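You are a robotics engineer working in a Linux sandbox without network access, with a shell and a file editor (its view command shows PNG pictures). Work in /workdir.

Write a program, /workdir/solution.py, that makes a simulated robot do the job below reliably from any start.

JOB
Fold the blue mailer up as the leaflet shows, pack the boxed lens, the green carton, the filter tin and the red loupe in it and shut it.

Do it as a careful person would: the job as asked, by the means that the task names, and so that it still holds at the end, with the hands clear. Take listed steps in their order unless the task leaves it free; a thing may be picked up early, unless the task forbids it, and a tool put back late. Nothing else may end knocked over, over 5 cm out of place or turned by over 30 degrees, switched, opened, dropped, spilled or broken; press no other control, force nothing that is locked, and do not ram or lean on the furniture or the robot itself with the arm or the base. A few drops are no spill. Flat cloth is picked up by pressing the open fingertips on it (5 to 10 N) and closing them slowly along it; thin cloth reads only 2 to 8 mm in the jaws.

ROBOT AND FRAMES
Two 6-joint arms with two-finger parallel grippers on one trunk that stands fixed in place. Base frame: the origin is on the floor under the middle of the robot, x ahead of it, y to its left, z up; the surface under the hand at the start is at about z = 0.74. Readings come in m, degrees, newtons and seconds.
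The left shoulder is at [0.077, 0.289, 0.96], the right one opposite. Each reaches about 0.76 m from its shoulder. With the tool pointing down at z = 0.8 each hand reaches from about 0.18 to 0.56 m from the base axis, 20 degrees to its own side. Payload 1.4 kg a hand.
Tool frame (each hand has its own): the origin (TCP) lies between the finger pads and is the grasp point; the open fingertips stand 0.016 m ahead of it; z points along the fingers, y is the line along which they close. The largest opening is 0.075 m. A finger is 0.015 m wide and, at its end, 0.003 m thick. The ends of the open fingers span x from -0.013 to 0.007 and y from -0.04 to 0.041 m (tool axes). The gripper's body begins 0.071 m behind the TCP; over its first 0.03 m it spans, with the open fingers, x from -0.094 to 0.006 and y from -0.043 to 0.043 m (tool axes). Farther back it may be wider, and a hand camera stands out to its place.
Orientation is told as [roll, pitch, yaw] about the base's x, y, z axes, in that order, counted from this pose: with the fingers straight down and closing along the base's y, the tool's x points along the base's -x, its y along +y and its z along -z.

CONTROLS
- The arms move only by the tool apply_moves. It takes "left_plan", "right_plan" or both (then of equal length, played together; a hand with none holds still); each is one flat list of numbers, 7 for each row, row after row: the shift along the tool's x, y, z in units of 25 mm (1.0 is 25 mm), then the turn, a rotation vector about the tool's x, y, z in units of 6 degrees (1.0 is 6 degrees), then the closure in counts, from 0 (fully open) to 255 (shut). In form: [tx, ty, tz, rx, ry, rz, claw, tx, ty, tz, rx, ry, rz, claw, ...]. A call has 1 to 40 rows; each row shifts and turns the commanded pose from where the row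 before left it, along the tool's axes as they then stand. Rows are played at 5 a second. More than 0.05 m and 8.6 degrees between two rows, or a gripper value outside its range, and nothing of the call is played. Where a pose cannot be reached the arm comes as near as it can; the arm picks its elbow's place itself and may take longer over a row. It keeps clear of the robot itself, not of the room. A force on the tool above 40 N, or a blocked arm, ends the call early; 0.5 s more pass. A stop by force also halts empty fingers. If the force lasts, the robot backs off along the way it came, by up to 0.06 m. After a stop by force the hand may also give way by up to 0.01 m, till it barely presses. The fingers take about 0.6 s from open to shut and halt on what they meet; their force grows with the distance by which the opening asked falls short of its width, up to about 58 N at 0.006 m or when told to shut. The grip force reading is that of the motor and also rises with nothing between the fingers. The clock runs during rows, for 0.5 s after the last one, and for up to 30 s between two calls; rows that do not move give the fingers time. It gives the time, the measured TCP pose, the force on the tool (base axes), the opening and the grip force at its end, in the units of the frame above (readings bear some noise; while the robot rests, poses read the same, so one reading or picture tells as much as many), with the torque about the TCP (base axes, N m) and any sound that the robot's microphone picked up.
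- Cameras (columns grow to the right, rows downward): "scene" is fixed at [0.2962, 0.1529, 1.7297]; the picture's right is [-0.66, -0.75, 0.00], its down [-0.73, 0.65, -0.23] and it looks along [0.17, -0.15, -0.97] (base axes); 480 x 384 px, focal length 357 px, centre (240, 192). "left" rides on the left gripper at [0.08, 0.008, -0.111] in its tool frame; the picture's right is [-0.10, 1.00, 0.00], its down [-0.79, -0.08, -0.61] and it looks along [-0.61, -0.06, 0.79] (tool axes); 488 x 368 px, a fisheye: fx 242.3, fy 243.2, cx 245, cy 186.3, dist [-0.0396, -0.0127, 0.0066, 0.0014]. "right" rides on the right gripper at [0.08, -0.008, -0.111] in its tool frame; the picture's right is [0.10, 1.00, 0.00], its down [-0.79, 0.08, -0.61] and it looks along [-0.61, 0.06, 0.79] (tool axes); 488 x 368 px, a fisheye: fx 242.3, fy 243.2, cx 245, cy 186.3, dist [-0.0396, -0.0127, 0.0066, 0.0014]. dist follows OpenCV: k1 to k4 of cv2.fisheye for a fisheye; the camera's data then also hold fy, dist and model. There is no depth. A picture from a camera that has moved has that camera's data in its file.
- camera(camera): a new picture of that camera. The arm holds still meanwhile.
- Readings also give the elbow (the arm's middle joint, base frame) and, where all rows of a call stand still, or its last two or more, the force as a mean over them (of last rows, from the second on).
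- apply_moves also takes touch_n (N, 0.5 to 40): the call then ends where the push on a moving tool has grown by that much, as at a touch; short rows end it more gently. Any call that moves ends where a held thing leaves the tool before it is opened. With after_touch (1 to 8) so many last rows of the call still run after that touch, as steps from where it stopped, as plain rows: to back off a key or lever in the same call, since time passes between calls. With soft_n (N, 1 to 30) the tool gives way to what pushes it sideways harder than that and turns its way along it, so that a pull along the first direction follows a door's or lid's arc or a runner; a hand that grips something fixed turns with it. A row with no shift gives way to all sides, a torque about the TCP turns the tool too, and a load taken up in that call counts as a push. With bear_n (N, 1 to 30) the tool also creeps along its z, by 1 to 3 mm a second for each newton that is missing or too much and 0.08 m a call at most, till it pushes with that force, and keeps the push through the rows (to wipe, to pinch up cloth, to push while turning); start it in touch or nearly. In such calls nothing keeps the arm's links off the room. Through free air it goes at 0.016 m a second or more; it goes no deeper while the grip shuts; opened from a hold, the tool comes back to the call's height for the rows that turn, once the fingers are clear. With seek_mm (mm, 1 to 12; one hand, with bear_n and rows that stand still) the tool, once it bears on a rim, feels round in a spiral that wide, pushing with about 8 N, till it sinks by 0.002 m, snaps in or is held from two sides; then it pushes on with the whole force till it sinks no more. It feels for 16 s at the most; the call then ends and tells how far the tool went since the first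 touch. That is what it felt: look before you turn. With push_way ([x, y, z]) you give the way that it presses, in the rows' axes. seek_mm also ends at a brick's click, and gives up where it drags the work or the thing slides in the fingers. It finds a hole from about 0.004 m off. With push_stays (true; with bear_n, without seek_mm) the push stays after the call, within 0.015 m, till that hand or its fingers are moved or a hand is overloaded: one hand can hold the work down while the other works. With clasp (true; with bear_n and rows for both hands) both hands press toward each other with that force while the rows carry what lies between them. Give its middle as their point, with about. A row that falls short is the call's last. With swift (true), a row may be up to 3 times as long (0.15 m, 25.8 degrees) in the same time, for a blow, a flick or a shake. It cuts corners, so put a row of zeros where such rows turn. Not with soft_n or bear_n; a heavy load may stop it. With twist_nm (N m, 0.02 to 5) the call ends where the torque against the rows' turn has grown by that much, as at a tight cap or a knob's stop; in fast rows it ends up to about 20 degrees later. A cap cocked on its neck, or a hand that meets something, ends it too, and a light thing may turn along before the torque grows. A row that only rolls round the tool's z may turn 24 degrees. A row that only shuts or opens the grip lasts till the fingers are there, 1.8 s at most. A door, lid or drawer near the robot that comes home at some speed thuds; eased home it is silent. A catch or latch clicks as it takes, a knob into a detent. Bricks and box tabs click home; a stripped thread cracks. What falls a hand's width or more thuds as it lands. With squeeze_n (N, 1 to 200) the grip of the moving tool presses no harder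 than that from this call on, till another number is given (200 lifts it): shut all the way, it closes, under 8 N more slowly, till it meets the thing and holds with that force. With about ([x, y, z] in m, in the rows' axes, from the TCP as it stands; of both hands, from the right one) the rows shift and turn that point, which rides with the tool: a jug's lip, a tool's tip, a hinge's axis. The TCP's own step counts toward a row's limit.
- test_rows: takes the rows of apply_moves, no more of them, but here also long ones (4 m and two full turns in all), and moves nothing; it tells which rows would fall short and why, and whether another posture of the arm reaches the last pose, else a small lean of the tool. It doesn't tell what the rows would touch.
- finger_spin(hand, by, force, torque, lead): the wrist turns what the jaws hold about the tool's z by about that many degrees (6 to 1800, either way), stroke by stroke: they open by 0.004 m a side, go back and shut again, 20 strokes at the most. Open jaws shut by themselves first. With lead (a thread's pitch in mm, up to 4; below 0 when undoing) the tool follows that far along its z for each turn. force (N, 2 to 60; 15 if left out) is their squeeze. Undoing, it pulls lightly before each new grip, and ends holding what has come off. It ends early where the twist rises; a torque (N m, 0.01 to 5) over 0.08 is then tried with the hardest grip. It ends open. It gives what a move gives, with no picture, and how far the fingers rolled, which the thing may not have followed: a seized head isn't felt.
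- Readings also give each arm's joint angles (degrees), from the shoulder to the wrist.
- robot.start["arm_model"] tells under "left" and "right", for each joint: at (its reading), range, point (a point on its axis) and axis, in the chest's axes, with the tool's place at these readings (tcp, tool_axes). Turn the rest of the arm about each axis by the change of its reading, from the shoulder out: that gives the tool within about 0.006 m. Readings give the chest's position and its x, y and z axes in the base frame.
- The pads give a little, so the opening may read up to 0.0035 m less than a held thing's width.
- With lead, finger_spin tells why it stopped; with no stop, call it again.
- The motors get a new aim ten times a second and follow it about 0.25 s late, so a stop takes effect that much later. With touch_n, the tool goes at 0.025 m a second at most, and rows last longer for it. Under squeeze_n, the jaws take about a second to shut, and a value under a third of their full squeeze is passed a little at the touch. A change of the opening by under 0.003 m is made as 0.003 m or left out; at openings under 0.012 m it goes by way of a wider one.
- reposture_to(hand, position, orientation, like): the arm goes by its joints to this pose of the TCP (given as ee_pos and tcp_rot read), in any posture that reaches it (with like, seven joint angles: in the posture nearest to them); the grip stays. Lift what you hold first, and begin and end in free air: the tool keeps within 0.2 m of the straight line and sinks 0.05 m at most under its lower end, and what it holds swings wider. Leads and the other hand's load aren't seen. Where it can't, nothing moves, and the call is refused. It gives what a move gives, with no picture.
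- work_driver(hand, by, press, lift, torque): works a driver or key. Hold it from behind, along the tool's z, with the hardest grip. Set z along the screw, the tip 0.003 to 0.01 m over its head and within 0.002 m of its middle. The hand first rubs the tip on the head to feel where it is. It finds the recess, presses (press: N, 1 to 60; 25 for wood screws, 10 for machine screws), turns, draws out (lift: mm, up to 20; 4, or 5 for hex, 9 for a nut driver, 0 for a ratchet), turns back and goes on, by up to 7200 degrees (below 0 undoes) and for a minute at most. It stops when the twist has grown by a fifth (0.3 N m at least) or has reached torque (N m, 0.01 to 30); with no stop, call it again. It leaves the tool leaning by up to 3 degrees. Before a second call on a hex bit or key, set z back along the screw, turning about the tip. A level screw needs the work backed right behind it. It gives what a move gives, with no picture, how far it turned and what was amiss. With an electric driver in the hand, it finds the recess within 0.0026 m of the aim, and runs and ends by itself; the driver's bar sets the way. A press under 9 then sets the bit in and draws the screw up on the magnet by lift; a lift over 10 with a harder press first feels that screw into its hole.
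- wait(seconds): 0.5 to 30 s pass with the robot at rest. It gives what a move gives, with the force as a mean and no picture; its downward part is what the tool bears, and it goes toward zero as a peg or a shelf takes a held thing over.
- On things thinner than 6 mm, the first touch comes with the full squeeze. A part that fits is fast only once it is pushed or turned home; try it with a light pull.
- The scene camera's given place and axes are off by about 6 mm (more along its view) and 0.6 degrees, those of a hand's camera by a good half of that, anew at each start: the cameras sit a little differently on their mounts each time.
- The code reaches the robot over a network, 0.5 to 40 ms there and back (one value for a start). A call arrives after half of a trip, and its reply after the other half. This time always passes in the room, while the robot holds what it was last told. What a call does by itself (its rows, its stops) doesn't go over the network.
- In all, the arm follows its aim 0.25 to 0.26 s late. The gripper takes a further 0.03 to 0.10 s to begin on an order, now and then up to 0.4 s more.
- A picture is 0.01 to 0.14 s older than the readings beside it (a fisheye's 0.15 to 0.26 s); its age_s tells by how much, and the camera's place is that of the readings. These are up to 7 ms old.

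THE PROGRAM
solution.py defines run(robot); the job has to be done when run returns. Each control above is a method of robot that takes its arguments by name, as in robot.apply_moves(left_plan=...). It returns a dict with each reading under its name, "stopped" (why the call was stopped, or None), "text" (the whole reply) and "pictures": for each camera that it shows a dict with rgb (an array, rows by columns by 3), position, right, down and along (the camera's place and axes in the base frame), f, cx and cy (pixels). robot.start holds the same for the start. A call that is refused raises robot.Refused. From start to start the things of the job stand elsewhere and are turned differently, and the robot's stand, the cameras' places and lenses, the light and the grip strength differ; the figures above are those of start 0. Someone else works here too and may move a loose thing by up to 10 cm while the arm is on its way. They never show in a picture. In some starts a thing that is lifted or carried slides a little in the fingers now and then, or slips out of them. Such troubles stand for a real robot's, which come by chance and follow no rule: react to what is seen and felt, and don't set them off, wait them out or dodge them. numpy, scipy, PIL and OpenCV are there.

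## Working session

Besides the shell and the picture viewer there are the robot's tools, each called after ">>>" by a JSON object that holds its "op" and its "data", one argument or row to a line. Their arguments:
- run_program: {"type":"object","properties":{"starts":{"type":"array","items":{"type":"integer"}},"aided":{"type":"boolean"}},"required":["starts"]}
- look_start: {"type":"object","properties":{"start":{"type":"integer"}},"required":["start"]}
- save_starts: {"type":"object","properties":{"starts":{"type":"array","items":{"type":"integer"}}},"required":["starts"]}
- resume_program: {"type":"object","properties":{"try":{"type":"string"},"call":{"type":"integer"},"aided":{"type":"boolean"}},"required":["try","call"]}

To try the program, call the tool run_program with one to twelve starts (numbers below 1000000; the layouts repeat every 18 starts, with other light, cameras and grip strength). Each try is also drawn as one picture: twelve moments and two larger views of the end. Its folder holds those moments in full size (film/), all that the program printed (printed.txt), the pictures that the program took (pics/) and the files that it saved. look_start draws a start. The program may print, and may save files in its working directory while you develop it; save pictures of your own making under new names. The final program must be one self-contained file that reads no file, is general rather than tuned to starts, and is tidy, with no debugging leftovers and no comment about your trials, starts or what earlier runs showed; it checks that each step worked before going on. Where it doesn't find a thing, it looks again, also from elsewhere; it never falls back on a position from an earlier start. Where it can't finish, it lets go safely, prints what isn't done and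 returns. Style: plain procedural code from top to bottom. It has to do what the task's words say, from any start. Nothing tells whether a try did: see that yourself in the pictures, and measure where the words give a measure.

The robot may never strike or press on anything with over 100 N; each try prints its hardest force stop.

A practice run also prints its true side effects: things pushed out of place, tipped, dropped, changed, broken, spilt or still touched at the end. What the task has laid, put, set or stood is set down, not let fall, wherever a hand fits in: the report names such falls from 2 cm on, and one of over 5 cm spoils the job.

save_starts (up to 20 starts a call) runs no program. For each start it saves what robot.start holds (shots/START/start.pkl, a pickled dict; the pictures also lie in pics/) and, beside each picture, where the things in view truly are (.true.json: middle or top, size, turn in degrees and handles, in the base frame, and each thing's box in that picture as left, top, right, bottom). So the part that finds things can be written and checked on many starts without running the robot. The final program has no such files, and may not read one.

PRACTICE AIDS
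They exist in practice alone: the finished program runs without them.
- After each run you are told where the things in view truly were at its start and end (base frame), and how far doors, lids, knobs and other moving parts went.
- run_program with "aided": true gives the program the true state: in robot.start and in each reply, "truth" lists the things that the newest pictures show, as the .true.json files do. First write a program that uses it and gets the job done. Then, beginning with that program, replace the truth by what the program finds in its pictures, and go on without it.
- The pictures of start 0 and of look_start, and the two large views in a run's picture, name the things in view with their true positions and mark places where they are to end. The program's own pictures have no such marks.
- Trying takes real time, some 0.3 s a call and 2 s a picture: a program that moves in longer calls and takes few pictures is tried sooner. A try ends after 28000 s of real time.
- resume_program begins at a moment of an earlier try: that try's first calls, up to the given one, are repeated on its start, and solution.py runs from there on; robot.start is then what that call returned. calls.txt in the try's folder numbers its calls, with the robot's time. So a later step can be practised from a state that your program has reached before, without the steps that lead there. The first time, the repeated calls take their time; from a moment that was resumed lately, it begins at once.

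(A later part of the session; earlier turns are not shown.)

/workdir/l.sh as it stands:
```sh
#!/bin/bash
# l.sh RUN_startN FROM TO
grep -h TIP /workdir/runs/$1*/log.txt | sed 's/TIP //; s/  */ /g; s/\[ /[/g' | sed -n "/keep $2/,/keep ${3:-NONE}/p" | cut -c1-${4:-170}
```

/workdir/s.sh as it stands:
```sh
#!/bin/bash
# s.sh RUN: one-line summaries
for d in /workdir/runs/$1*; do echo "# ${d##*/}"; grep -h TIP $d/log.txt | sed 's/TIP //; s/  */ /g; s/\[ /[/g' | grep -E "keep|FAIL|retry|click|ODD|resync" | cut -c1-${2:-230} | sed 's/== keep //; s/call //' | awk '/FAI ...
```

>>> {"op": "run_program", "data": {
  "starts": [0,3,5,9,12],
  "aided": true
}}

```text
start 0: the program ran to its end; ended at 879 s after 458 calls; force stops 1, the hardest at 95 N; side effects: mailer lid is still touched; mailer left dust is still touched; picture: runs/098_start0/film.png
truly, at the start (base frame, m): blue mailer middle [0.554, -0.024, 0.741], turned 78.0 degrees; boxed lens middle [0.384, 0.222, 0.753], turned -65.0 degrees; blue mailer inside top [0.55, -0.023, 0.743], turned 78.0 degrees; green carton middle [0.519, 0.338, 0.751], turned 26.0 degrees; filter tin middle [0.403, -0.342, 0.75], turned 164.0 degrees; red loupe middle [0.544, -0.312, 0.754], turned -17.0 degrees; blue mailer right lid wing middle [0.402, 0.113, 0.741], turned to 0.0 degrees (shut 90.0, open 0.0); blue mailer tuck flap middle [0.302, 0.028, 0.741], turned to -0.0 degrees (shut 90.0, open 0.0); blue mailer lid middle [0.383, 0.011, 0.741], turned to -0.0 degrees (shut 90.0, open 0.0); blue mailer right back ear middle [0.492, 0.107, 0.741], turned to 0.0 degrees (shut 90.0, open 0.0); blue mailer left lid wing middle [0.361, -0.09, 0.741], turned to 0.0 degrees (shut 90.0, open 0.0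); blue mailer back wall middle [0.467, -0.006, 0.741], turned to -0.0 degrees (shut 90.0, open 0.0); blue mailer left back ear middle [0.446, -0.12, 0.741], turned to 0.0 degrees (shut 90.0, open 0.0); blue mailer right outer wall middle [0.578, 0.096, 0.741], turned to -0.0 degrees (shut 90.0, open 0.0); blue mailer right wall top middle [0.585, 0.128, 0.741], turned to 0.0 degrees (shut 90.0, open 0.0); blue mailer right inner wall middle [0.591, 0.159, 0.741], turned to 0.0 degrees (shut 90.0, open 0.0)
truly, at the end (base frame, m): blue mailer middle [0.394, -0.011, 0.742], turned -91.0 degrees; boxed lens middle [0.391, 0.395, 0.753], turned -31.0 degrees; blue mailer inside top [0.398, -0.011, 0.743], turned -91.0 degrees; green carton middle [0.519, 0.338, 0.751], turned 26.0 degrees; filter tin middle [0.371, -0.409, 0.75], turned -37.0 degrees; red loupe middle [0.554, -0.414, 0.754], turned -46.0 degrees; blue mailer right outer wall middle [0.393, -0.105, 0.771], turned to 89.9 degrees (shut 90.0, open 0.0); blue mailer right inner wall middle [0.393, -0.097, 0.774], turned to 109.1 degrees (shut 90.0, open 0.0); blue mailer right back ear middle [0.425, -0.102, 0.769], turned to 89.6 degrees (shut 90.0, open 0.0); blue mailer left lid wing middle [0.453, 0.092, 0.858], turned to -0.9 degrees (shut 90.0, open 0.0); blue mailer right wall top middle [0.393, -0.101, 0.801], turned to 69.5 degrees (shut 90.0, open 0.0); blue mailer right front ear middle [0.358, -0.101, 0.771], turned to 89.6 degrees (shut 90.0, open 0.0); blue mailer lid middle [0.451, -0.012, 0.857], turned to 0.3 degrees (shut 90.0, open 0.0); blue mailer tuck flap middle [0.425, -0.011, 0.912], turned to 94.0 degrees (shut 90.0, open 0.0); blue mailer back wall middle [0.452, -0.012, 0.771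], turned to 90.6 degrees (shut 90.0, open 0.0); blue mailer right lid wing middle [0.45, -0.115, 0.859], turned to 1.0 degrees (shut 90.0, open 0.0)
truly, parts that move: blue mailer right lid wing turns from 90 (shut) to 0 (open) degrees: 0 at the start, 0 to 1.4 on the way, 1 at the end; blue mailer tuck flap turns from 90 (shut) to 0 (open) degrees: -0 at the start, -0 to 172 on the way, 94 at the end; blue mailer lid turns from 90 (shut) to 0 (open) degrees: -0 at the start, -0.4 to 11.6 on the way, 0.3 at the end; blue mailer right back ear turns from 90 (shut) to 0 (open) degrees: 0 at the start, 0 to 172 on the way, 89.6 at the end; blue mailer left lid wing turns from 90 (shut) to 0 (open) degrees: 0 at the start, -0.9 to 0.2 on the way, -0.9 at the end; blue mailer back wall turns from 90 (shut) to 0 (open) degrees: -0 at the start, -0.3 to 133.2 on the way, 90.6 at the end; blue mailer left back ear turns from 90 (shut) to 0 (open) degrees: 0 at the start, -0.2 to 0 on the way, -0.2 at the end; blue mailer right outer wall turns from 90 (shut) to 0 (open) degrees: -0 at the start, -0 to 90.5 on the way, 89.9 at the end

start 3: the program ran to its end; ended at 636 s after 280 calls; force stops 0; side effects: none; picture: runs/098_start3/film.png
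truly, at the start (base frame, m): blue mailer middle [0.401, 0.036, 0.741], turned -69.0 degrees; boxed lens middle [0.477, 0.282, 0.753], turned -69.0 degrees; blue mailer inside top [0.405, 0.037, 0.743], turned -69.0 degrees; green carton middle [0.351, 0.294, 0.751], turned 22.0 degrees; filter tin middle [0.354, -0.229, 0.75], turned 145.0 degrees; red loupe middle [0.66, -0.083, 0.754], turned -6.0 degrees; blue mailer left outer wall middle [0.357, 0.15, 0.741], turned to -0.0 degrees (shut 90.0, open 0.0); blue mailer left wall top middle [0.346, 0.181, 0.741], turned to 0.0 degrees (shut 90.0, open 0.0); blue mailer right front ear middle [0.361, -0.104, 0.741], turned to -0.0 degrees (shut 90.0, open 0.0); blue mailer left inner wall middle [0.335, 0.21, 0.741], turned to 0.0 degrees (shut 90.0, open 0.0); blue mailer left back ear middle [0.441, 0.175, 0.741], turned to 0.0 degrees (shut 90.0, open 0.0); blue mailer left front ear middle [0.279, 0.113, 0.741], turned to -0.0 degrees (shut 90.0, open 0.0); blue mailer front wall middle [0.319, 0.005, 0.741], turned to 0.0 degrees (shut 90.0, open 0.0); blue mailer right outer wall middle [0.444, -0.079, 0.741], turned to -0.0 degrees (shut 90.0, open 0.0); blue mailer right wall top middle [0.456, -0.109, 0.741], turned to 0.0 degrees (shut 90.0, open 0.0); blue mailer right inner wall middle [0.467, -0.139, 0.741], turned to 0.0 degrees (shut 90.0, open 0.0)
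truly, at the end (base frame, m): blue mailer middle [0.38, -0.036, 0.742], turned -8.0 degrees; boxed lens middle [0.505, 0.406, 0.753], turned 61.0 degrees; blue mailer inside top [0.381, -0.032, 0.743], turned -8.0 degrees; green carton middle [0.384, 0.403, 0.751], turned 61.0 degrees; filter tin middle [0.453, -0.396, 0.75], turned 125.0 degrees; red loupe middle [0.386, -0.398, 0.754], turned -17.0 degrees; blue mailer tuck flap middle [0.417, 0.219, 0.742], turned to -0.0 degrees (shut 90.0, open 0.0); blue mailer left lid wing middle [0.303, 0.153, 0.742], turned to 0.0 degrees (shut 90.0, open 0.0); blue mailer front wall middle [0.367, -0.123, 0.742], turned to 0.0 degrees (shut 90.0, open 0.0); blue mailer lid middle [0.405, 0.137, 0.742], turned to 0.0 degrees (shut 90.0, open 0.0); blue mailer left front ear middle [0.253, -0.105, 0.742], turned to 0.0 degrees (shut 90.0, open 0.0); blue mailer right front ear middle [0.482, -0.138, 0.742], turned to 0.0 degrees (shut 90.0, open 0.0); blue mailer left back ear middle [0.278, 0.067, 0.742], turned to 0.0 degrees (shut 90.0, open 0.0); blue mailer right lid wing middle [0.508, 0.123, 0.742], turned to 0.0 degrees (shut 90.0, open 0.0); blue mailer back wall middle [0.393, 0.051, 0.742], turned to -0.0 degrees (shut 90.0, open 0.0); blue mailer left outer wall middle [0.259, -0.018, 0.741], turned to -0.1 degrees (shut 90.0, open 0.0)
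truly, parts that move: blue mailer left outer wall turns from 90 (shut) to 0 (open) degrees: -0 at the start, -0.1 to -0 on the way, -0.1 at the end; blue mailer left wall top turns from 90 (shut) to 0 (open) degrees: 0 at the start, 0 to 0.1 on the way, -0 at the end; blue mailer right front ear turns from 90 (shut) to 0 (open) degrees: -0 at the start, -0 to -0 on the way, 0 at the end; blue mailer left inner wall turns from 90 (shut) to 0 (open) degrees: 0 at the start, 0 to 0 on the way, 0 at the end; blue mailer left back ear turns from 90 (shut) to 0 (open) degrees: 0 at the start, 0 to 0 on the way, 0 at the end; blue mailer left front ear turns from 90 (shut) to 0 (open) degrees: -0 at the start, -0 to -0 on the way, 0 at the end; blue mailer front wall turns from 90 (shut) to 0 (open) degrees: 0 at the start, 0 to 0 on the way, 0 at the end; blue mailer right outer wall turns from 90 (shut) to 0 (open) degrees: -0 at the start, -0 to -0 on the way, 0 at the end

start 5: the program ran to its end; ended at 1493 s after 724 calls; force stops 0; side effects: none; picture: runs/098_start5/film.png
truly, at the start (base frame, m): blue mailer middle [0.414, 0.017, 0.741], turned -122.0 degrees; boxed lens middle [0.407, 0.265, 0.753], turned -54.0 degrees; blue mailer inside top [0.417, 0.015, 0.743], turned -122.0 degrees; green carton middle [0.369, 0.437, 0.751], turned -39.0 degrees; filter tin middle [0.473, -0.269, 0.75], turned -14.0 degrees; red loupe middle [0.615, -0.27, 0.754], turned 93.0 degrees; blue mailer right wall top middle [0.332, -0.114, 0.741], turned to 0.0 degrees (shut 90.0, open 0.0); blue mailer right outer wall middle [0.349, -0.087, 0.741], turned to -0.0 degrees (shut 90.0, open 0.0); blue mailer right inner wall middle [0.315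, -0.141, 0.741], turned to 0.0 degrees (shut 90.0, open 0.0); blue mailer right front ear middle [0.279, -0.035, 0.741], turned to -0.0 degrees (shut 90.0, open 0.0); blue mailer right back ear middle [0.426, -0.127, 0.741], turned to 0.0 degrees (shut 90.0, open 0.0); blue mailer left front ear middle [0.401, 0.162, 0.741], turned to -0.0 degrees (shut 90.0, open 0.0); blue mailer front wall middle [0.339, 0.064, 0.741], turned to 0.0 degrees (shut 90.0, open 0.0); blue mailer left wall top middle [0.495, 0.149, 0.741], turned to 0.0 degrees (shut 90.0, open 0.0); blue mailer back wall middle [0.489, -0.029, 0.741], turned to -0.0 degrees (shut 90.0, open 0.0); blue mailer left outer wall middle [0.478, 0.122, 0.741], turned to -0.0 degrees (shut 90.0, open 0.0)
truly, at the end (base frame, m): blue mailer middle [0.405, 0.001, 0.741], turned -90.0 degrees; boxed lens middle [0.434, 0.029, 0.756], turned -92.0 degrees; blue mailer inside top [0.409, 0.001, 0.743], turned -90.0 degrees; green carton middle [0.381, -0.027, 0.754], turned -91.0 degrees; filter tin middle [0.386, 0.035, 0.753], turned 146.0 degrees; red loupe middle [0.435, -0.032, 0.757], turned 60.0 degrees; blue mailer right lid wing middle [0.419, -0.102, 0.839], turned to -3.5 degrees (shut 90.0, open 0.0); blue mailer left lid wing middle [0.42, 0.104, 0.839], turned to -3.5 degrees (shut 90.0, open 0.0); blue mailer right wall top middle [0.405, -0.089, 0.799], turned to 93.9 degrees (shut 90.0, open 0.0); blue mailer left wall top middle [0.406, 0.091, 0.799], turned to 93.6 degrees (shut 90.0, open 0.0); blue mailer right outer wall middle [0.405, -0.093, 0.771], turned to 89.5 degrees (shut 90.0, open 0.0); blue mailer left outer wall middle [0.406, 0.094, 0.771], turned to 89.5 degrees (shut 90.0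, open 0.0); blue mailer right inner wall middle [0.405, -0.085, 0.771], turned to 85.4 degrees (shut 90.0, open 0.0); blue mailer left inner wall middle [0.406, 0.087, 0.771], turned to 85.7 degrees (shut 90.0, open 0.0); blue mailer tuck flap middle [0.355, 0.001, 0.86], turned to 74.7 degrees (shut 90.0, open 0.0); blue mailer lid middle [0.42, 0.001, 0.837], turned to 47.9 degrees (shut 90.0, open 0.0)
truly, parts that move: blue mailer right wall top turns from 90 (shut) to 0 (open) degrees: 0 at the start, -0.1 to 98 on the way, 93.9 at the end; blue mailer right outer wall turns from 90 (shut) to 0 (open) degrees: -0 at the start, -1 to 90.7 on the way, 89.5 at the end; blue mailer right inner wall turns from 90 (shut) to 0 (open) degrees: 0 at the start, -0.1 to 109.6 on the way, 85.4 at the end; blue mailer right front ear turns from 90 (shut) to 0 (open) degrees: -0 at the start, -77.4 to 171 on the way, 89.5 at the end; blue mailer right back ear turns from 90 (shut) to 0 (open) degrees: 0 at the start, -0.1 to 162.5 on the way, 89.5 at the end; blue mailer left front ear turns from 90 (shut) to 0 (open) degrees: -0 at the start, -77.4 to 169.7 on the way, 89.5 at the end; blue mailer front wall turns from 90 (shut) to 0 (open) degrees: 0 at the start, 0 to 161.5 on the way, 90.7 at the end; blue mailer left wall top turns from 90 (shut) to 0 (open) degrees: 0 at the start, 0 to 94 on the way, 93.6 at the end

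start 9: the program ran to its end; ended at 1363 s after 684 calls; force stops 0; side effects: none; picture: runs/098_start9/film.png
truly, at the start (base frame, m): blue mailer middle [0.343, 0.021, 0.741], turned -84.0 degrees; boxed lens middle [0.386, 0.372, 0.753], turned -152.0 degrees; blue mailer inside top [0.347, 0.021, 0.743], turned -84.0 degrees; green carton middle [0.425, 0.247, 0.751], turned -14.0 degrees; filter tin middle [0.482, -0.371, 0.75], turned 25.0 degrees; red loupe middle [0.402, -0.314, 0.754], turned -134.0 degrees; blue mailer left outer wall middle [0.33, 0.143, 0.741], turned to -0.0 degrees (shut 90.0, open 0.0); blue mailer left front ear middle [0.245, 0.127, 0.741], turned to -0.0 degrees (shut 90.0, open 0.0); blue mailer left wall top middle [0.327, 0.175, 0.741], turned to 0.0 degrees (shut 90.0, open 0.0); blue mailer left inner wall middle [0.323, 0.207, 0.741], turned to 0.0 degrees (shut 90.0, open 0.0); blue mailer front wall middle [0.256, 0.012, 0.741], turned to 0.0 degrees (shut 90.0, open 0.0); blue mailer left back ear middle [0.417, 0.145, 0.741], turned to 0.0 degrees (shut 90.0, open 0.0); blue mailer right front ear middle [0.269, -0.103, 0.741], turned to -0.0 degrees (shut 90.0, open 0.0); blue mailer back wall middle [0.431, 0.03, 0.741], turned to -0.0 degrees (shut 90.0, open 0.0); blue mailer right outer wall middle [0.356, -0.101, 0.741], turned to -0.0 degrees (shut 90.0, open 0.0); blue mailer right wall top middle [0.359, -0.133, 0.741], turned to 0.0 degrees (shut 90.0, open 0.0)
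truly, at the end (base frame, m): blue mailer middle [0.403, -0.004, 0.741], turned -86.0 degrees; boxed lens middle [0.432, 0.026, 0.756], turned -86.0 degrees; blue mailer inside top [0.407, -0.004, 0.743], turned -86.0 degrees; green carton middle [0.384, -0.034, 0.754], turned 95.0 degrees; filter tin middle [0.376, 0.028, 0.753], turned 107.0 degrees; red loupe middle [0.44, -0.036, 0.757], turned -82.0 degrees; blue mailer right lid wing middle [0.424, -0.106, 0.839], turned to -3.8 degrees (shut 90.0, open 0.0); blue mailer left lid wing middle [0.409, 0.1, 0.839], turned to -3.5 degrees (shut 90.0, open 0.0); blue mailer right wall top middle [0.409, -0.094, 0.799], turned to 93.6 degrees (shut 90.0, open 0.0); blue mailer right front ear middle [0.377, -0.096, 0.769], turned to 89.5 degrees (shut 90.0, open 0.0); blue mailer left wall top middle [0.396, 0.086, 0.799], turned to 93.8 degrees (shut 90.0, open 0.0); blue mailer right outer wall middle [0.409, -0.098, 0.771], turned to 89.5 degrees (shut 90.0, open 0.0); blue mailer left outer wall middle [0.396, 0.089, 0.771], turned to 89.6 degrees (shut 90.0, open 0.0); blue mailer right inner wall middle [0.409, -0.09, 0.771], turned to 85.7 degrees (shut 90.0, open 0.0); blue mailer left inner wall middle [0.396, 0.082, 0.771], turned to 85.5 degrees (shut 90.0, open 0.0); blue mailer tuck flap middle [0.352, -0.008, 0.86], turned to 74.7 degrees (shut 90.0, open 0.0)
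truly, parts that move: blue mailer left outer wall turns from 90 (shut) to 0 (open) degrees: -0 at the start, -0 to 90.6 on the way, 89.6 at the end; blue mailer left front ear turns from 90 (shut) to 0 (open) degrees: -0 at the start, -77.2 to 170.6 on the way, 89.5 at the end; blue mailer left wall top turns from 90 (shut) to 0 (open) degrees: 0 at the start, 0 to 99.2 on the way, 93.8 at the end; blue mailer left inner wall turns from 90 (shut) to 0 (open) degrees: 0 at the start, 0 to 110.2 on the way, 85.5 at the end; blue mailer front wall turns from 90 (shut) to 0 (open) degrees: 0 at the start, 0 to 161.3 on the way, 90.6 at the end; blue mailer left back ear turns from 90 (shut) to 0 (open) degrees: 0 at the start, -0.1 to 169.4 on the way, 89.5 at the end; blue mailer right front ear turns from 90 (shut) to 0 (open) degrees: -0 at the start, -77.2 to 169.9 on the way, 89.5 at the end; blue mailer back wall turns from 90 (shut) to 0 (open) degrees: -0 at the start, -0.1 to 132.8 on the way, 91.3 at the end

start 12: the program ran to its end; ended at 1122 s after 589 calls; force stops 1, the hardest at 40 N; side effects: mailer is still touched; mailer lid is still touched; mailer right dust is still touched; mailer left roll is still touched; picture: runs/098_start12/film.png
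truly, at the start (base frame, m): blue mailer middle [0.416, -0.07, 0.741], turned 75.0 degrees; boxed lens middle [0.382, 0.319, 0.753], turned 64.0 degrees; blue mailer inside top [0.412, -0.069, 0.743], turned 75.0 degrees; green carton middle [0.492, 0.244, 0.751], turned -17.0 degrees; filter tin middle [0.239, -0.294, 0.75], turned -136.0 degrees; red loupe middle [0.409, -0.34, 0.754], turned 98.0 degrees; blue mailer left wall top middle [0.376, -0.219, 0.741], turned to 0.0 degrees (shut 90.0, open 0.0); blue mailer left outer wall middle [0.385, -0.188, 0.741], turned to -0.0 degrees (shut 90.0, open 0.0); blue mailer left inner wall middle [0.368, -0.25, 0.741], turned to 0.0 degrees (shut 90.0, open 0.0); blue mailer left back ear middle [0.302, -0.159, 0.741], turned to 0.0 degrees (shut 90.0, open 0.0); blue mailer left front ear middle [0.47, -0.204, 0.741], turned to -0.0 degrees (shut 90.0, open 0.0); blue mailer left lid wing middle [0.22, -0.124, 0.741], turned to 0.0 degrees (shut 90.0, open 0.0); blue mailer back wall middle [0.331, -0.047, 0.741], turned to -0.0 degrees (shut 90.0, open 0.0); blue mailer right lid wing middle [0.273, 0.076, 0.741], turned to 0.0 degrees (shut 90.0, open 0.0); blue mailer right back ear middle [0.362, 0.065, 0.741], turned to 0.0 degrees (shut 90.0, open 0.0); blue mailer front wall middle [0.501, -0.092, 0.741], turned to 0.0 degrees (shut 90.0, open 0.0)
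truly, at the end (base frame, m): blue mailer middle [0.405, 0.002, 0.742], turned -91.0 degrees; boxed lens middle [0.394, 0.399, 0.753], turned 60.0 degrees; blue mailer inside top [0.409, 0.002, 0.743], turned -91.0 degrees; green carton middle [0.574, 0.396, 0.751], turned -60.0 degrees; blue mailer left inner wall middle [0.406, 0.088, 0.772], turned to 95.3 degrees (shut 90.0, open 0.0); blue mailer right lid wing middle [0.466, -0.102, 0.858], turned to -0.8 degrees (shut 90.0, open 0.0); blue mailer lid middle [0.466, 0.001, 0.857], turned to -0.2 degrees (shut 90.0, open 0.0); blue mailer right wall top middle [0.404, -0.088, 0.799], turned to 93.5 degrees (shut 90.0, open 0.0); blue mailer tuck flap middle [0.442, 0.001, 0.918], turned to 82.8 degrees (shut 90.0, open 0.0); blue mailer front wall middle [0.347, 0.002, 0.77], turned to 90.7 degrees (shut 90.0, open 0.0); blue mailer right inner wall middle [0.405, -0.085, 0.771], turned to 85.8 degrees (shut 90.0, open 0.0); blue mailer right outer wall middle [0.404, -0.092, 0.771], turned to 89.5 degrees (shut 90.0, open 0.0); blue mailer back wall middle [0.465, 0.001, 0.771], turned to 89.1 degrees (shut 90.0, open 0.0); blue mailer left lid wing middle [0.467, 0.105, 0.858], turned to 0.1 degrees (shut 90.0, open 0.0); blue mailer right front ear middle [0.372, -0.088, 0.769], turned to 89.5 degrees (shut 90.0, open 0.0); mailer leaflet middle [0.769, -0.1, 0.873], turned -90.0 degrees
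truly, parts that move: blue mailer left wall top turns from 90 (shut) to 0 (open) degrees: 0 at the start, 0 to 99.5 on the way, 83.9 at the end; blue mailer left outer wall turns from 90 (shut) to 0 (open) degrees: -0 at the start, -0 to 90.7 on the way, 89.5 at the end; blue mailer left inner wall turns from 90 (shut) to 0 (open) degrees: 0 at the start, 0 to 110.7 on the way, 95.3 at the end; blue mailer left back ear turns from 90 (shut) to 0 (open) degrees: 0 at the start, -0.1 to 169.3 on the way, 89.5 at the end; blue mailer left front ear turns from 90 (shut) to 0 (open) degrees: -0 at the start, -78.8 to 171.1 on the way, 89.5 at the end; blue mailer left lid wing turns from 90 (shut) to 0 (open) degrees: 0 at the start, -0.7 to 0.5 on the way, 0.1 at the end; blue mailer back wall turns from 90 (shut) to 0 (open) degrees: -0 at the start, -0 to 132.1 on the way, 89.1 at the end; blue mailer right lid wing turns from 90 (shut) to 0 (open) degrees: 0 at the start, -0.8 to 1.4 on the way, -0.8 at the end
```

```bash
cd /workdir; ./s.sh 098 330 | cut -c1-1900
```

```text
# 098_start0
resync right 6 4|cal 149 X=553 Y=-23 yaw=79|clear 183 |resync left 5 4|station 217 |crack 233 front=18|tuck 272 |resync right 5 4|back 306 |resync left 6 6|front 345 |turn 352 back=70 tilt=0|bearR 376 back=72|fearR 397 |screaseR 425 front=88 back=68 Y=-7|sideR 436 |
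  ODD 447 stopped in row 2 (right hand): the held thing left the tool; the commanded pose is now the measured one

  ODD 450 stopped in row 1 (right hand): the held thing left the tool; the commanded pose is now the measured one

  ODD 458 stopped in row 2 (right hand): the force on the tool passed its limit at 95 N (the readings are from after the stop); the commanded pose is now the measured one

  FAIL Trouble the right arm was stopped: stopped in row 2 (right hand): the force on the tool passed its limit at 95 N (the readings are from after the stop); the commanded pose is now the measured one | send:101 < send:85 < glide:118 < lock_side:284 < lock:22 < <lambda>:34 < step:134 | l:[68. 58. 99.] F[-0.2, 0.0, 0.6] q[14. 35.

# 098_start12
cal 148 X=416 Y=-69 yaw=75|clear 193 |resync left 6 4|station 233 |crack 249 front=15|tuck 288 |back 321 |front 354 |turn 361 back=70|bearR 385 back=72|fearR 405 |screaseR 434 front=88 lid=1|sideR 450 |
  ODD 464 stopped in row 1 (right hand): the held thing left the tool; the commanded pose is now the measured one

  ODD 465 stopped in row 1 (right hand): the held thing left the tool; the commanded pose is now the measured one
472 r (13, 7, 22) [98 20 13] F [0 -5 20] g9 o11 topR=81 innerR=99 heard: click, click click, click|lockR 482 lid=1 Y=-5|bearL 504 |fearL 525 |screaseL 551 |sideL 567 |587 l (13, 7, 22) [97 7 3] F [-1 -7 21] g9 o14 topL=82 innerL=99 heard: click, click click, click|
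  ODD 589 stopped in row 2 (left hand): the force on the tool passed its limit at 40 N (the readings are from after the stop); the commanded pose is now the measured one

  FAIL Trouble the left arm was stopped: stopped in row 2 (left hand): the force on the tool passed its limit at 40 N (the readings are from after the stop); the commanded pose is now the measured one | send:101 < send:85 < glide:118 < lock_side:284 < lock:22 < <lambda>:34 < step:134 | l:[92. 8. 5.] F[-0.9, -0.5, 2.6] q[39. 31. 13

# 098_start3
cal 148 X=401 Y=35 yaw=-69|clear 193 |resync left 6 2|
  FAIL Trouble the mailer does not come into place | station_mailer:101 < step:134 | l:[388. -142. 170.] F[2.1, -0.3, 1.1] q[-15. -2. 118. 56. 91. 2.] r:[333. -28. 170.] F[0.5, 0.6, 0.1] q[-15. -3. 118. 54. 89. 1.] 

# 098_start5
cal 148 X=414 Y=18 yaw=-122|clear 182 |
  retry a pose is out of the left arm's reach
station 234 |crack 253 front=16|tuck 292 |back 323 |front 351 |turn 358 front=85 back=66 tilt=0|bearR 383 back=68 Y=-4|fearR 404 |screaseR 434 front=85 lid=2 bearR=84|sideR 445 |
  ODD 456 stopped in row 2 (right hand): the held thing left the tool; the commanded pose is now the measured one

  ODD 459 stopped in row 1 (right hand): the held thing left the tool; the commanded pose is now the measured one
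468 r (13, 7, 22) [96 23 15] F [0 -7 21] g9 o13 topR=81 innerR=99 heard: click, click click, click|lockR 478 front=88 lid=1 X=397 Y=-4|bearL 504 |fearL 526 |screaseL 551 outerL=47|sideL 565 |
  ODD 576 stopped in row 2 (left hand): the held thing left the tool; the commanded pose is now the measured one

  ODD 579 stopped in row 1 (left hand): the held thing left the tool; the commanded pose is now the measured one
589 l (13, 7, 22) [97 25 15] F [1 -7 22] g9 o12 innerL=100 heard: click, click click, click|lockL 599 topL=94 X=406 Y=4|resync right 7 7|wingL 629 back=91|wingR 658 back=91|loupe 670 |lens 682 |tin 694 |carton 706 |shut 724 lid=48 wingR=-4 wingL=-4 yaw=-90|
# 098_start9
cal 148 X=343 Y=21 yaw=-84|clear 171 |
  retry a pose is out of the right arm's reach
station 203 |crack 219 front=17|tuck 260 |back 293 |front 320 |turn 327 front=87 back=70|bearR 350 back=70 Y=3|fearR 369 |screaseR 394 front=87 bearR=82|sideR 410 |
  ODD 422 stopped in row 1 (right hand): the held thing left the tool; the commanded pose is now the measured one
429 r (13, 7, 22) [94 19 12] F [0 -8 22] g9 o11 topR=80 innerR=100 click, click heard: click, click|lockR 439 back=88 lid=1 Y=2|bearL 462 |fearL 485 |resync left 5 5|screaseL 513 outerL=46|sideL 527 |
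  ODD 538 stopped in row 2 (left hand): the held thing left the tool; the commanded pose is now the measured one
549 l (13, 7, 22) [97 26 18] F [1 -6 22] g9 o13 topL=81 innerL=100 click, click heard: click, click|lockL 559 back=89 X=409|wingL 588 |resync right 6 2|wingR 618 |loupe 630 |lens 642 |tin 654 |carton 666 |shut 684 lid=48 wingR=-4 wingL=-4 X=403 Y=-4|
```

```bash
cd /workdir; ./l.sh 098_start0 screaseR NONE 150 | head -32; echo; ./l.sh 098_start12 sideL NONE 150 | head -24; echo;  ./l.sh 098_start3 clear NONE 150; echo; ./l.sh 098_start5 lockL NONE 190
```

```text
== keep screaseR call 425 front=88 back=68 Y=-7
428 l lid [63 65 98] F [2 2 9] g2 o1 back=90 X=392 Y=-11
435 r raised [95 -10 74] F [2 -1 0] g55 o12 outerR=90 topR=18 innerR=3
== keep sideR call 436 
437 r (92, 73) [86 -19 70] F [7 -3 3] g55 o11 topR=39 innerR=8
438 r (89, 73) [80 -18 70] F [5 -2 2] g55 o11 fearR=94 bearR=93 topR=54
439 r (83, 69) [73 -17 61] F [2 -2 4] g52 o10 topR=84
440 r (78, 61) [71 -15 53] F [1 0 6] g46 o12 topR=99 innerR=14
441 r (75, 65) [73 -13 62] F [1 0 0] g43 o11 fearR=92 bearR=91 outerR=86 topR=87 innerR=6
442 r (60, 63) [60 -15 62] F [2 -1 1] g46 o11 outerR=90 topR=84
443 r (56, 48) [75 -10 43] F [8 -1 4] g45 o10 tuck=98 fearR=89 bearR=89 outerR=88 topR=98 innerR=41
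444 r (58, 38) [59 -20 28] F [-2 0 1] g39 o11 tuck=94 topR=95 innerR=48
445 r (63, 29) [62 -16 18] F [0 -2 2] g36 o9 topR=98 innerR=53
446 r (69, 22) [68 -10 11] F [0 -3 2] g28 o10 innerR=62
ODD 447 stopped in row 2 (right hand): the held thing left the tool; the commanded pose is now the measured one
449 r (76, 18) [75 -10 9] F [2 -10 10] g22 o9 lid=0 outerR=90 topR=78 innerR=89
ODD 450 stopped in row 1 (right hand): the held thing left the tool; the commanded pose is now the measured one
454 r palm [97 20 18] F [-2 -2 -1] g20 o12 
455 r (15, 0, 3) [96 19 18] F [2 -5 7] g9 o10 topR=69 innerR=111
456 r (13, 0, 22) [97 20 15] F [1 -11 27] g9 o10 
457 r (13, 7, 22) [98 20 15] F [2 -12 27] g9 o10 
ODD 458 stopped in row 2 (right hand): the force on the tool passed its limit at 95 N (the readings are from after the stop); the commanded pose is no
FAIL Trouble the right arm was stopped: stopped in row 2 (right hand): the force on the tool passed its limit at 95 N (the readings are from after the

== keep sideL call 567 
568 l (92, 73) [89 -12 72] F [7 -2 2] g54 o15 bearL=95 topL=25 innerL=7
569 l (89, 73) [85 -12 69] F [7 -1 4] g54 o15 lid=0 fearL=96 topL=40 tilt=0
570 l (83, 69) [81 -11 63] F [5 0 7] g51 o16 topL=82
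571 l (78, 61) [72 -15 54] F [1 -2 7] g45 o14 fearL=94 bearL=90 topL=100 innerL=13
572 l (75, 65) [71 -12 61] F [1 0 0] g42 o15 outerL=87 topL=89 innerL=6
573 l (60, 63) [58 -13 63] F [1 -1 2] g45 o14 outerL=90 topL=84
574 l (56, 48) [51 -17 45] F [1 -1 3] g45 o14 topL=99 innerL=14
575 l (58, 38) [57 -17 34] F [0 1 3] g40 o15 innerL=35
576 l (63, 29) [61 -15 21] F [0 -2 2] g37 o14 innerL=47
577 l (69, 22) [69 -10 13] F [0 -5 4] g28 o14 fearL=93 innerL=60
578 l (76, 18) [74 -10 12] F [3 -14 16] g24 o15 topL=88 innerL=74
584 l palm [99 4 9] F [-1 -7 3] g21 o12 fearL=90 outerL=89 topL=82 innerL=85 X=404 Y=2
585 l (15, 0, 3) [97 6 9] F [1 -5 8] g9 o14 topL=69 innerL=111
586 l (13, 0, 22) [97 7 7] F [0 -9 27] g9 o14 
587 l (13, 7, 22) [97 7 3] F [-1 -7 21] g9 o14 topL=82 innerL=99 heard: click, click click, click
588 l (13, 10, 22) [97 8 3] F [0 -6 22] g11 o14 innerL=96
ODD 589 stopped in row 2 (left hand): the force on the tool passed its limit at 40 N (the readings are from after the stop); the commanded pose is now
FAIL Trouble the left arm was stopped: stopped in row 2 (left hand): the force on the tool passed its limit at 40 N (the readings are from after the s

== keep clear call 193 
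off 12.0 0.402 0.031 -70.135
lag [53.4 7.7 0. ] 0.4
lag [45.2 7.5 0. ] -0.3
198 r pushed [223 66 47] F [-1 0 -1] g0 o0 X=435 Y=39 yaw=-55
off 9.7 0.436 0.033 -56.286
lag [-6.1 -2.4 -0. ] 1.7
lag [0.5 0.9 -0. ] 1.7
204 l pushed [164 -7 50] F [0 0 -1] g0 o2 X=417 Y=6 yaw=-46
off 7.3 0.417 0.001 -46.905
lag [-7.4 -1.5 -0. ] 1.5
lag [-1.6 -0.7 -0. ] 1.5
210 l pushed [168 157 51] F [-1 -1 0] g0 o1 X=414 Y=3
off 7.2 0.414 -0.002 -46.282
lag [-11.8 -2.8 -0. ] 1.8
lag [1. 0.4 -0. ] 1.8
216 l pushed [169 154 50] F [0 0 0] g0 o1 Y=1
off 7.1 0.413 -0.004 -45.796
lag [-11. -2.6 -0. ] 1.8
lag [-0.2 -1. -0. ] 1.8
222 l pushed [141 199 50] F [1 1 0] g0 o1 X=412
off 7.0 0.412 -0.005 -45.509
lag [-11.2 -2.3 -0. ] 1.7
lag [-0. -0.1 -0. ] 1.7
228 l pushed [142 197 50] F [0 0 -1] g0 o1 Y=-1 yaw=-44
off 6.9 0.411 -0.006 -45.283
lag [-12.6 -1.9 -0. ] 1.6
lag [1.9 -1. -0. ] 1.6
234 l pushed [145 196 50] F [1 0 0] g0 o1 
off 6.9 0.411 -0.007 -45.255
lag [-10. -3.1 -0. ] 1.8
lag [0.2 -1. -0. ] 1.8
240 l pushed [143 197 50] F [0 0 0] g0 o1 
off 6.9 0.411 -0.007 -45.25
lag [-10.6 -4.4 -0. ] 1.7
lag [0.3 -0.6 -0. ] 1.7
246 l pushed [142 196 50] F [0 1 -1] g0 o1 
off 6.9 0.411 -0.007 -45.089
resync left 6 2
lag [-12.1 -2.2 -0. ] 1.4
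lag [-0.2 -0.5 -0. ] 1.4
253 l pushed [143 195 48] F [0 0 -1] g0 o1 X=407 Y=-7
off 6.6 0.407 -0.012 -43.996
lag [-12.8 -2.1 -0. ] 1.7
lag [1.1 -0.7 -0. ] 1.7
259 l pushed [194 -146 50] F [-1 -1 0] g0 o1 X=404 Y=-13 yaw=-42
off 6.4 0.404 -0.018 -43.099
lag [-10.1 -3.1 -0. ] 1.3
lag [-0.2 -1.3 -0. ] 1.3
265 l pushed [226 -71 47] F [0 -1 -2] g0 o1 X=375 Y=-50 yaw=-35
off 5.5 0.374 -0.055 -36.344
lag [17. 24.6 -0. ] 1.4
lag [-5.4 -4.6 -0. ] 2.0
272 r pushed [-81 196 44] F [-2 1 0] g0 o1 X=395 Y=-30 yaw=-23
off 2.8 0.395 -0.035 -23.966
lag [-11.4 6.5 -0. ] 1.6
lag [-0.2 0.1 -0. ] 1.6
278 l pushed [271 -10 49] F [1 1 1] g0 o1 X=380 Y=-36 yaw=-8
FAIL Trouble the mailer does not come into place | station_mailer:101 < step:134 | l:[388. -142. 170.] F[2.1, -0.3, 1.1] q[-15. -2. 118. 56. 91. 2.] r

== keep lockL call 599 topL=94 X=406 Y=4
resync right 7 7
604 r front [33 -60 20] F [1 -1 16] g2 o1 
607 l turned [93 40 118] F [1 0 0] g2 o16 wingL=59
623 l wrapped [56 60 113] F [0 0 0] g0 o17 lid=6 tuck=83 wingL=28
== keep wingL call 629 back=91
633 l front [34 -61 21] F [2 -3 15] g2 o1 X=404
636 r turned [94 37 118] F [1 1 -1] g2 o15 lid=0 wingR=59
652 r wrapped [56 57 111] F [0 2 -1] g0 o15 back=89 lid=7 tuck=82 wingR=27
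== keep wingR call 658 back=91
red loupe 36.003873399679875 right 20 43
662 r grip [400 -7 6] F [1 0 0] g36 o1 
663 r lifted [405 -29 106] F [0 1 -1] g36 o1 
666 r set [33 32 11] F [1 -1 1] g36 o1 lid=3
667 r out [33 -18 112] F [0 -1 0] g44 o1 tuck=74 Y=2
items loupe[-33 27 14] -29 t0 lens[405 81 10] 62 t0 tin[-400 62 7] -22 t0 carton[433 -56 8] 53 t0
== keep loupe call 670 
boxed lens 45.7 left 59.77569851220849 43
674 l grip [403 94 9] F [0 -1 0] g51 o2 
675 l lifted [383 80 106] F [0 0 -2] g51 o1 
678 l set [27 30 13] F [0 -2 2] g51 o0 tuck=94
679 l out [29 -19 111] F [1 0 -1] g58 o1 tuck=77
items loupe[-32 26 14] -30 t0 lens[30 25 13] -2 t0 tin[-399 54 7] -23 t0 carton[436 -49 8] 52 t0
== keep lens call 682 
filter tin 47.3 right -80 27
686 r grip [399 55 5] F [0 0 1] g44 o1 
687 r lifted [379 52 105] F [1 0 -1] g44 o1 
690 r set [-35 -23 11] F [1 -1 0] g44 o1 tuck=98
691 r out [-34 -32 112] F [1 0 -1] g51 o1 tuck=74
items loupe[-31 25 14] -29 t0 lens[30 25 13] -1 t0 tin[35 -24 10] 58 t0 carton[435 -52 8] 53 t0
== keep tin call 694 
green carton 47.3 left 50.77569851220849 27
698 l grip [434 -50 10] F [0 -1 0] g55 o1 
699 l lifted [415 -65 109] F [1 0 -1] g55 o1 
702 l set [-30 -21 13] F [1 -3 3] g55 o1 lid=-0 tuck=116 X=406
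703 l out [-28 -28 110] F [0 0 0] g62 o0 lid=4 tuck=74
items loupe[-31 29 14] -28 t0 lens[31 25 13] 0 t0 tin[35 -24 10] 58 t0 carton[-27 -26 11] 1 t0
== keep carton call 706 
709 r (0, 105) [-2 61 162] F [-1 1 1] g42 o1 tuck=111
710 r (15, 110) [1 30 149] F [-1 2 2] g39 o1 
711 r (30, 114) [0 12 135] F [-2 3 3] g37 o1 
712 r (45, 117) [0 10 127] F [1 2 4] g38 o1 tuck=122 wingR=21 wingL=22
713 r (58, 120) [-2 8 119] F [0 2 6] g38 o1 tuck=131 wingR=15 wingL=15
714 r (67, 120) [-2 5 111] F [1 1 5] g38 o1 tuck=135 wingR=9 wingL=10
715 r (75, 118) [-4 4 101] F [1 0 7] g38 o1 tuck=139 wingR=4 wingL=4
716 r (-18, 80, 10, 55, 4) [-3 3 93] F [1 1 5] g55 o1 tuck=112 wingR=-2 wingL=-2
717 r (-26, 70, -5, 70, 5) [-2 -1 76] F [2 3 3] g70 o1 tuck=89 wingR=-17 wingL=-17
718 r (-32, 60, -8, 70, 6) [-3 -4 68] F [1 1 7] g70 o1 tuck=77 wingR=-22 wingL=-22
719 r (-32, 60, -8, 70, 14) [-2 -5 64] F [2 1 12] g70 o2 tuck=64 wingR=-24 wingL=-24
720 r (-32, 60, -8, 70) [-5 -7 67] F [0 3 4] g70 o2 tuck=66
721 r (-32, 100, -8, 70) [0 -22 102] F [0 1 0] g70 o1 tuck=74 wingR=-8 wingL=-8
items loupe[-31 24 14] -29 t0 lens[30 22 13] -1 t0 tin[35 -26 10] 57 t0 carton[-27 -30 11] 0 t0
== keep shut call 724 lid=48 wingR=-4 wingL=-4 yaw=-90
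```

View /workdir/runs/098_start5/film.png

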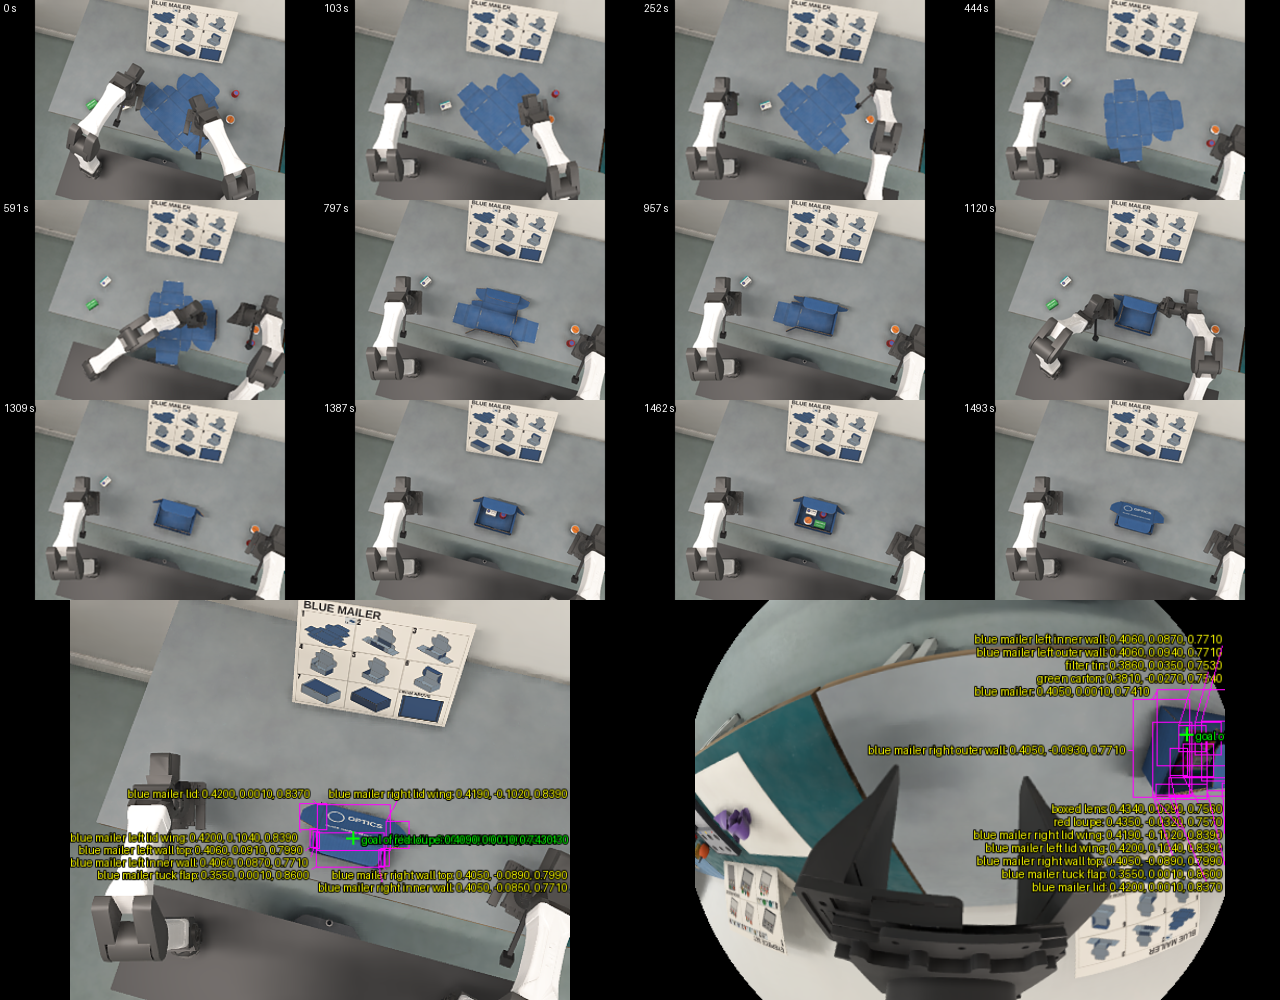

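```bash
cd /workdir; for r in 098_start5 098_start9; do ./l.sh $r sideR lockR 130 | tail -12;  ./l.sh $r sideL lockL 130 | tail -11; done
```

```text
ODD 456 stopped in row 2 (right hand): the held thing left the tool; the commanded pose is now the measured one
458 r (76, 18) [76 -2 8] F [2 -6 6] g22 o11 topR=78 innerR=90
ODD 459 stopped in row 1 (right hand): the held thing left the tool; the commanded pose is now the measured one
465 r palm [98 21 20] F [-1 -1 -1] g20 o12 
466 r (15, 0, 3) [96 21 20] F [0 -4 6] g8 o12 topR=70 innerR=110
467 r (13, 0, 22) [97 22 18] F [2 -8 26] g8 o11 outerR=90
468 r (13, 7, 22) [96 23 15] F [0 -7 21] g9 o13 topR=81 innerR=99 heard: click, click click, click
469 r (13, 10, 22) [99 19 6] F [1 -1 18] g11 o13 topR=94 innerR=86
470 r (13, 14, 22) [99 19 6] F [-2 -1 17] g14 o13 
471 r (13, 20, 0) [100 17 7] F [-1 0 0] g20 o13 
472 r (18, 30, 0) [105 18 18] F [0 0 0] g30 o12 
== keep lockR call 478 front=88 lid=1 X=397 Y=-4
578 l (76, 18) [76 -7 8] F [0 -9 7] g20 o10 innerL=92
ODD 579 stopped in row 1 (left hand): the held thing left the tool; the commanded pose is now the measured one
586 l palm [94 26 22] F [-3 2 1] g19 o11 back=89 lid=3 wingR=0 fearL=90 innerL=89 tilt=2
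587 l (15, 0, 3) [95 25 20] F [1 -2 5] g8 o10 innerL=111
588 l (13, 0, 22) [98 25 17] F [3 -9 27] g8 o11 lid=1 X=404 tilt=0
589 l (13, 7, 22) [97 25 15] F [1 -7 22] g9 o12 innerL=100 heard: click, click click, click
590 l (13, 10, 22) [98 22 7] F [0 -2 20] g11 o10 innerL=86
591 l (13, 14, 22) [98 22 6] F [-1 -2 17] g14 o10 
592 l (13, 20, 0) [100 18 6] F [-1 0 0] g19 o12 
593 l (18, 30, 0) [107 22 20] F [0 0 0] g30 o11 
== keep lockL call 599 topL=94 X=406 Y=4
420 r (69, 22) [69 -12 13] F [0 -5 5] g27 o10 innerR=63
421 r (76, 18) [73 -10 11] F [0 -9 9] g23 o8 outerR=90 topR=80 innerR=85
ODD 422 stopped in row 1 (right hand): the held thing left the tool; the commanded pose is now the measured one
426 r palm [97 19 17] F [-1 0 0] g20 o12 outerR=89 innerR=90 X=401
427 r (15, 0, 3) [94 19 17] F [1 -4 8] g8 o11 topR=69 innerR=111
428 r (13, 0, 22) [95 18 13] F [1 -10 26] g8 o10 
429 r (13, 7, 22) [94 19 12] F [0 -8 22] g9 o11 topR=80 innerR=100 click, click heard: click, click
430 r (13, 10, 22) [97 17 5] F [2 -5 21] g11 o11 outerR=90 topR=94 innerR=87
431 r (13, 14, 22) [96 18 6] F [-2 -3 21] g14 o11 
432 r (13, 20, 0) [102 18 6] F [-1 0 0] g20 o11 
433 r (18, 30, 0) [108 20 19] F [1 1 -1] g30 o11 
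== keep lockR call 439 back=88 lid=1 Y=2
ODD 538 stopped in row 2 (left hand): the held thing left the tool; the commanded pose is now the measured one
540 l (76, 18) [75 8 12] F [-2 0 -1] g22 o13 topL=82 innerL=86 X=407 Y=-2
546 l palm [99 28 23] F [-1 1 -1] g19 o11 lid=3 topL=78 innerL=90 tilt=2
547 l (15, 0, 3) [95 27 22] F [0 -2 6] g9 o12 outerL=90 topL=70 innerL=110
548 l (13, 0, 22) [98 25 19] F [3 -9 23] g9 o13 lid=1 tilt=0
549 l (13, 7, 22) [97 26 18] F [1 -6 22] g9 o13 topL=81 innerL=100 click, click heard: click, click
550 l (13, 10, 22) [98 19 6] F [1 -1 20] g11 o12 topL=94 innerL=86
551 l (13, 14, 22) [99 19 6] F [0 -1 19] g14 o12 
552 l (13, 20, 0) [101 18 6] F [0 0 1] g20 o12 
553 l (18, 30, 0) [110 13 13] F [0 0 -1] g30 o12 
== keep lockL call 559 back=89 X=409
```

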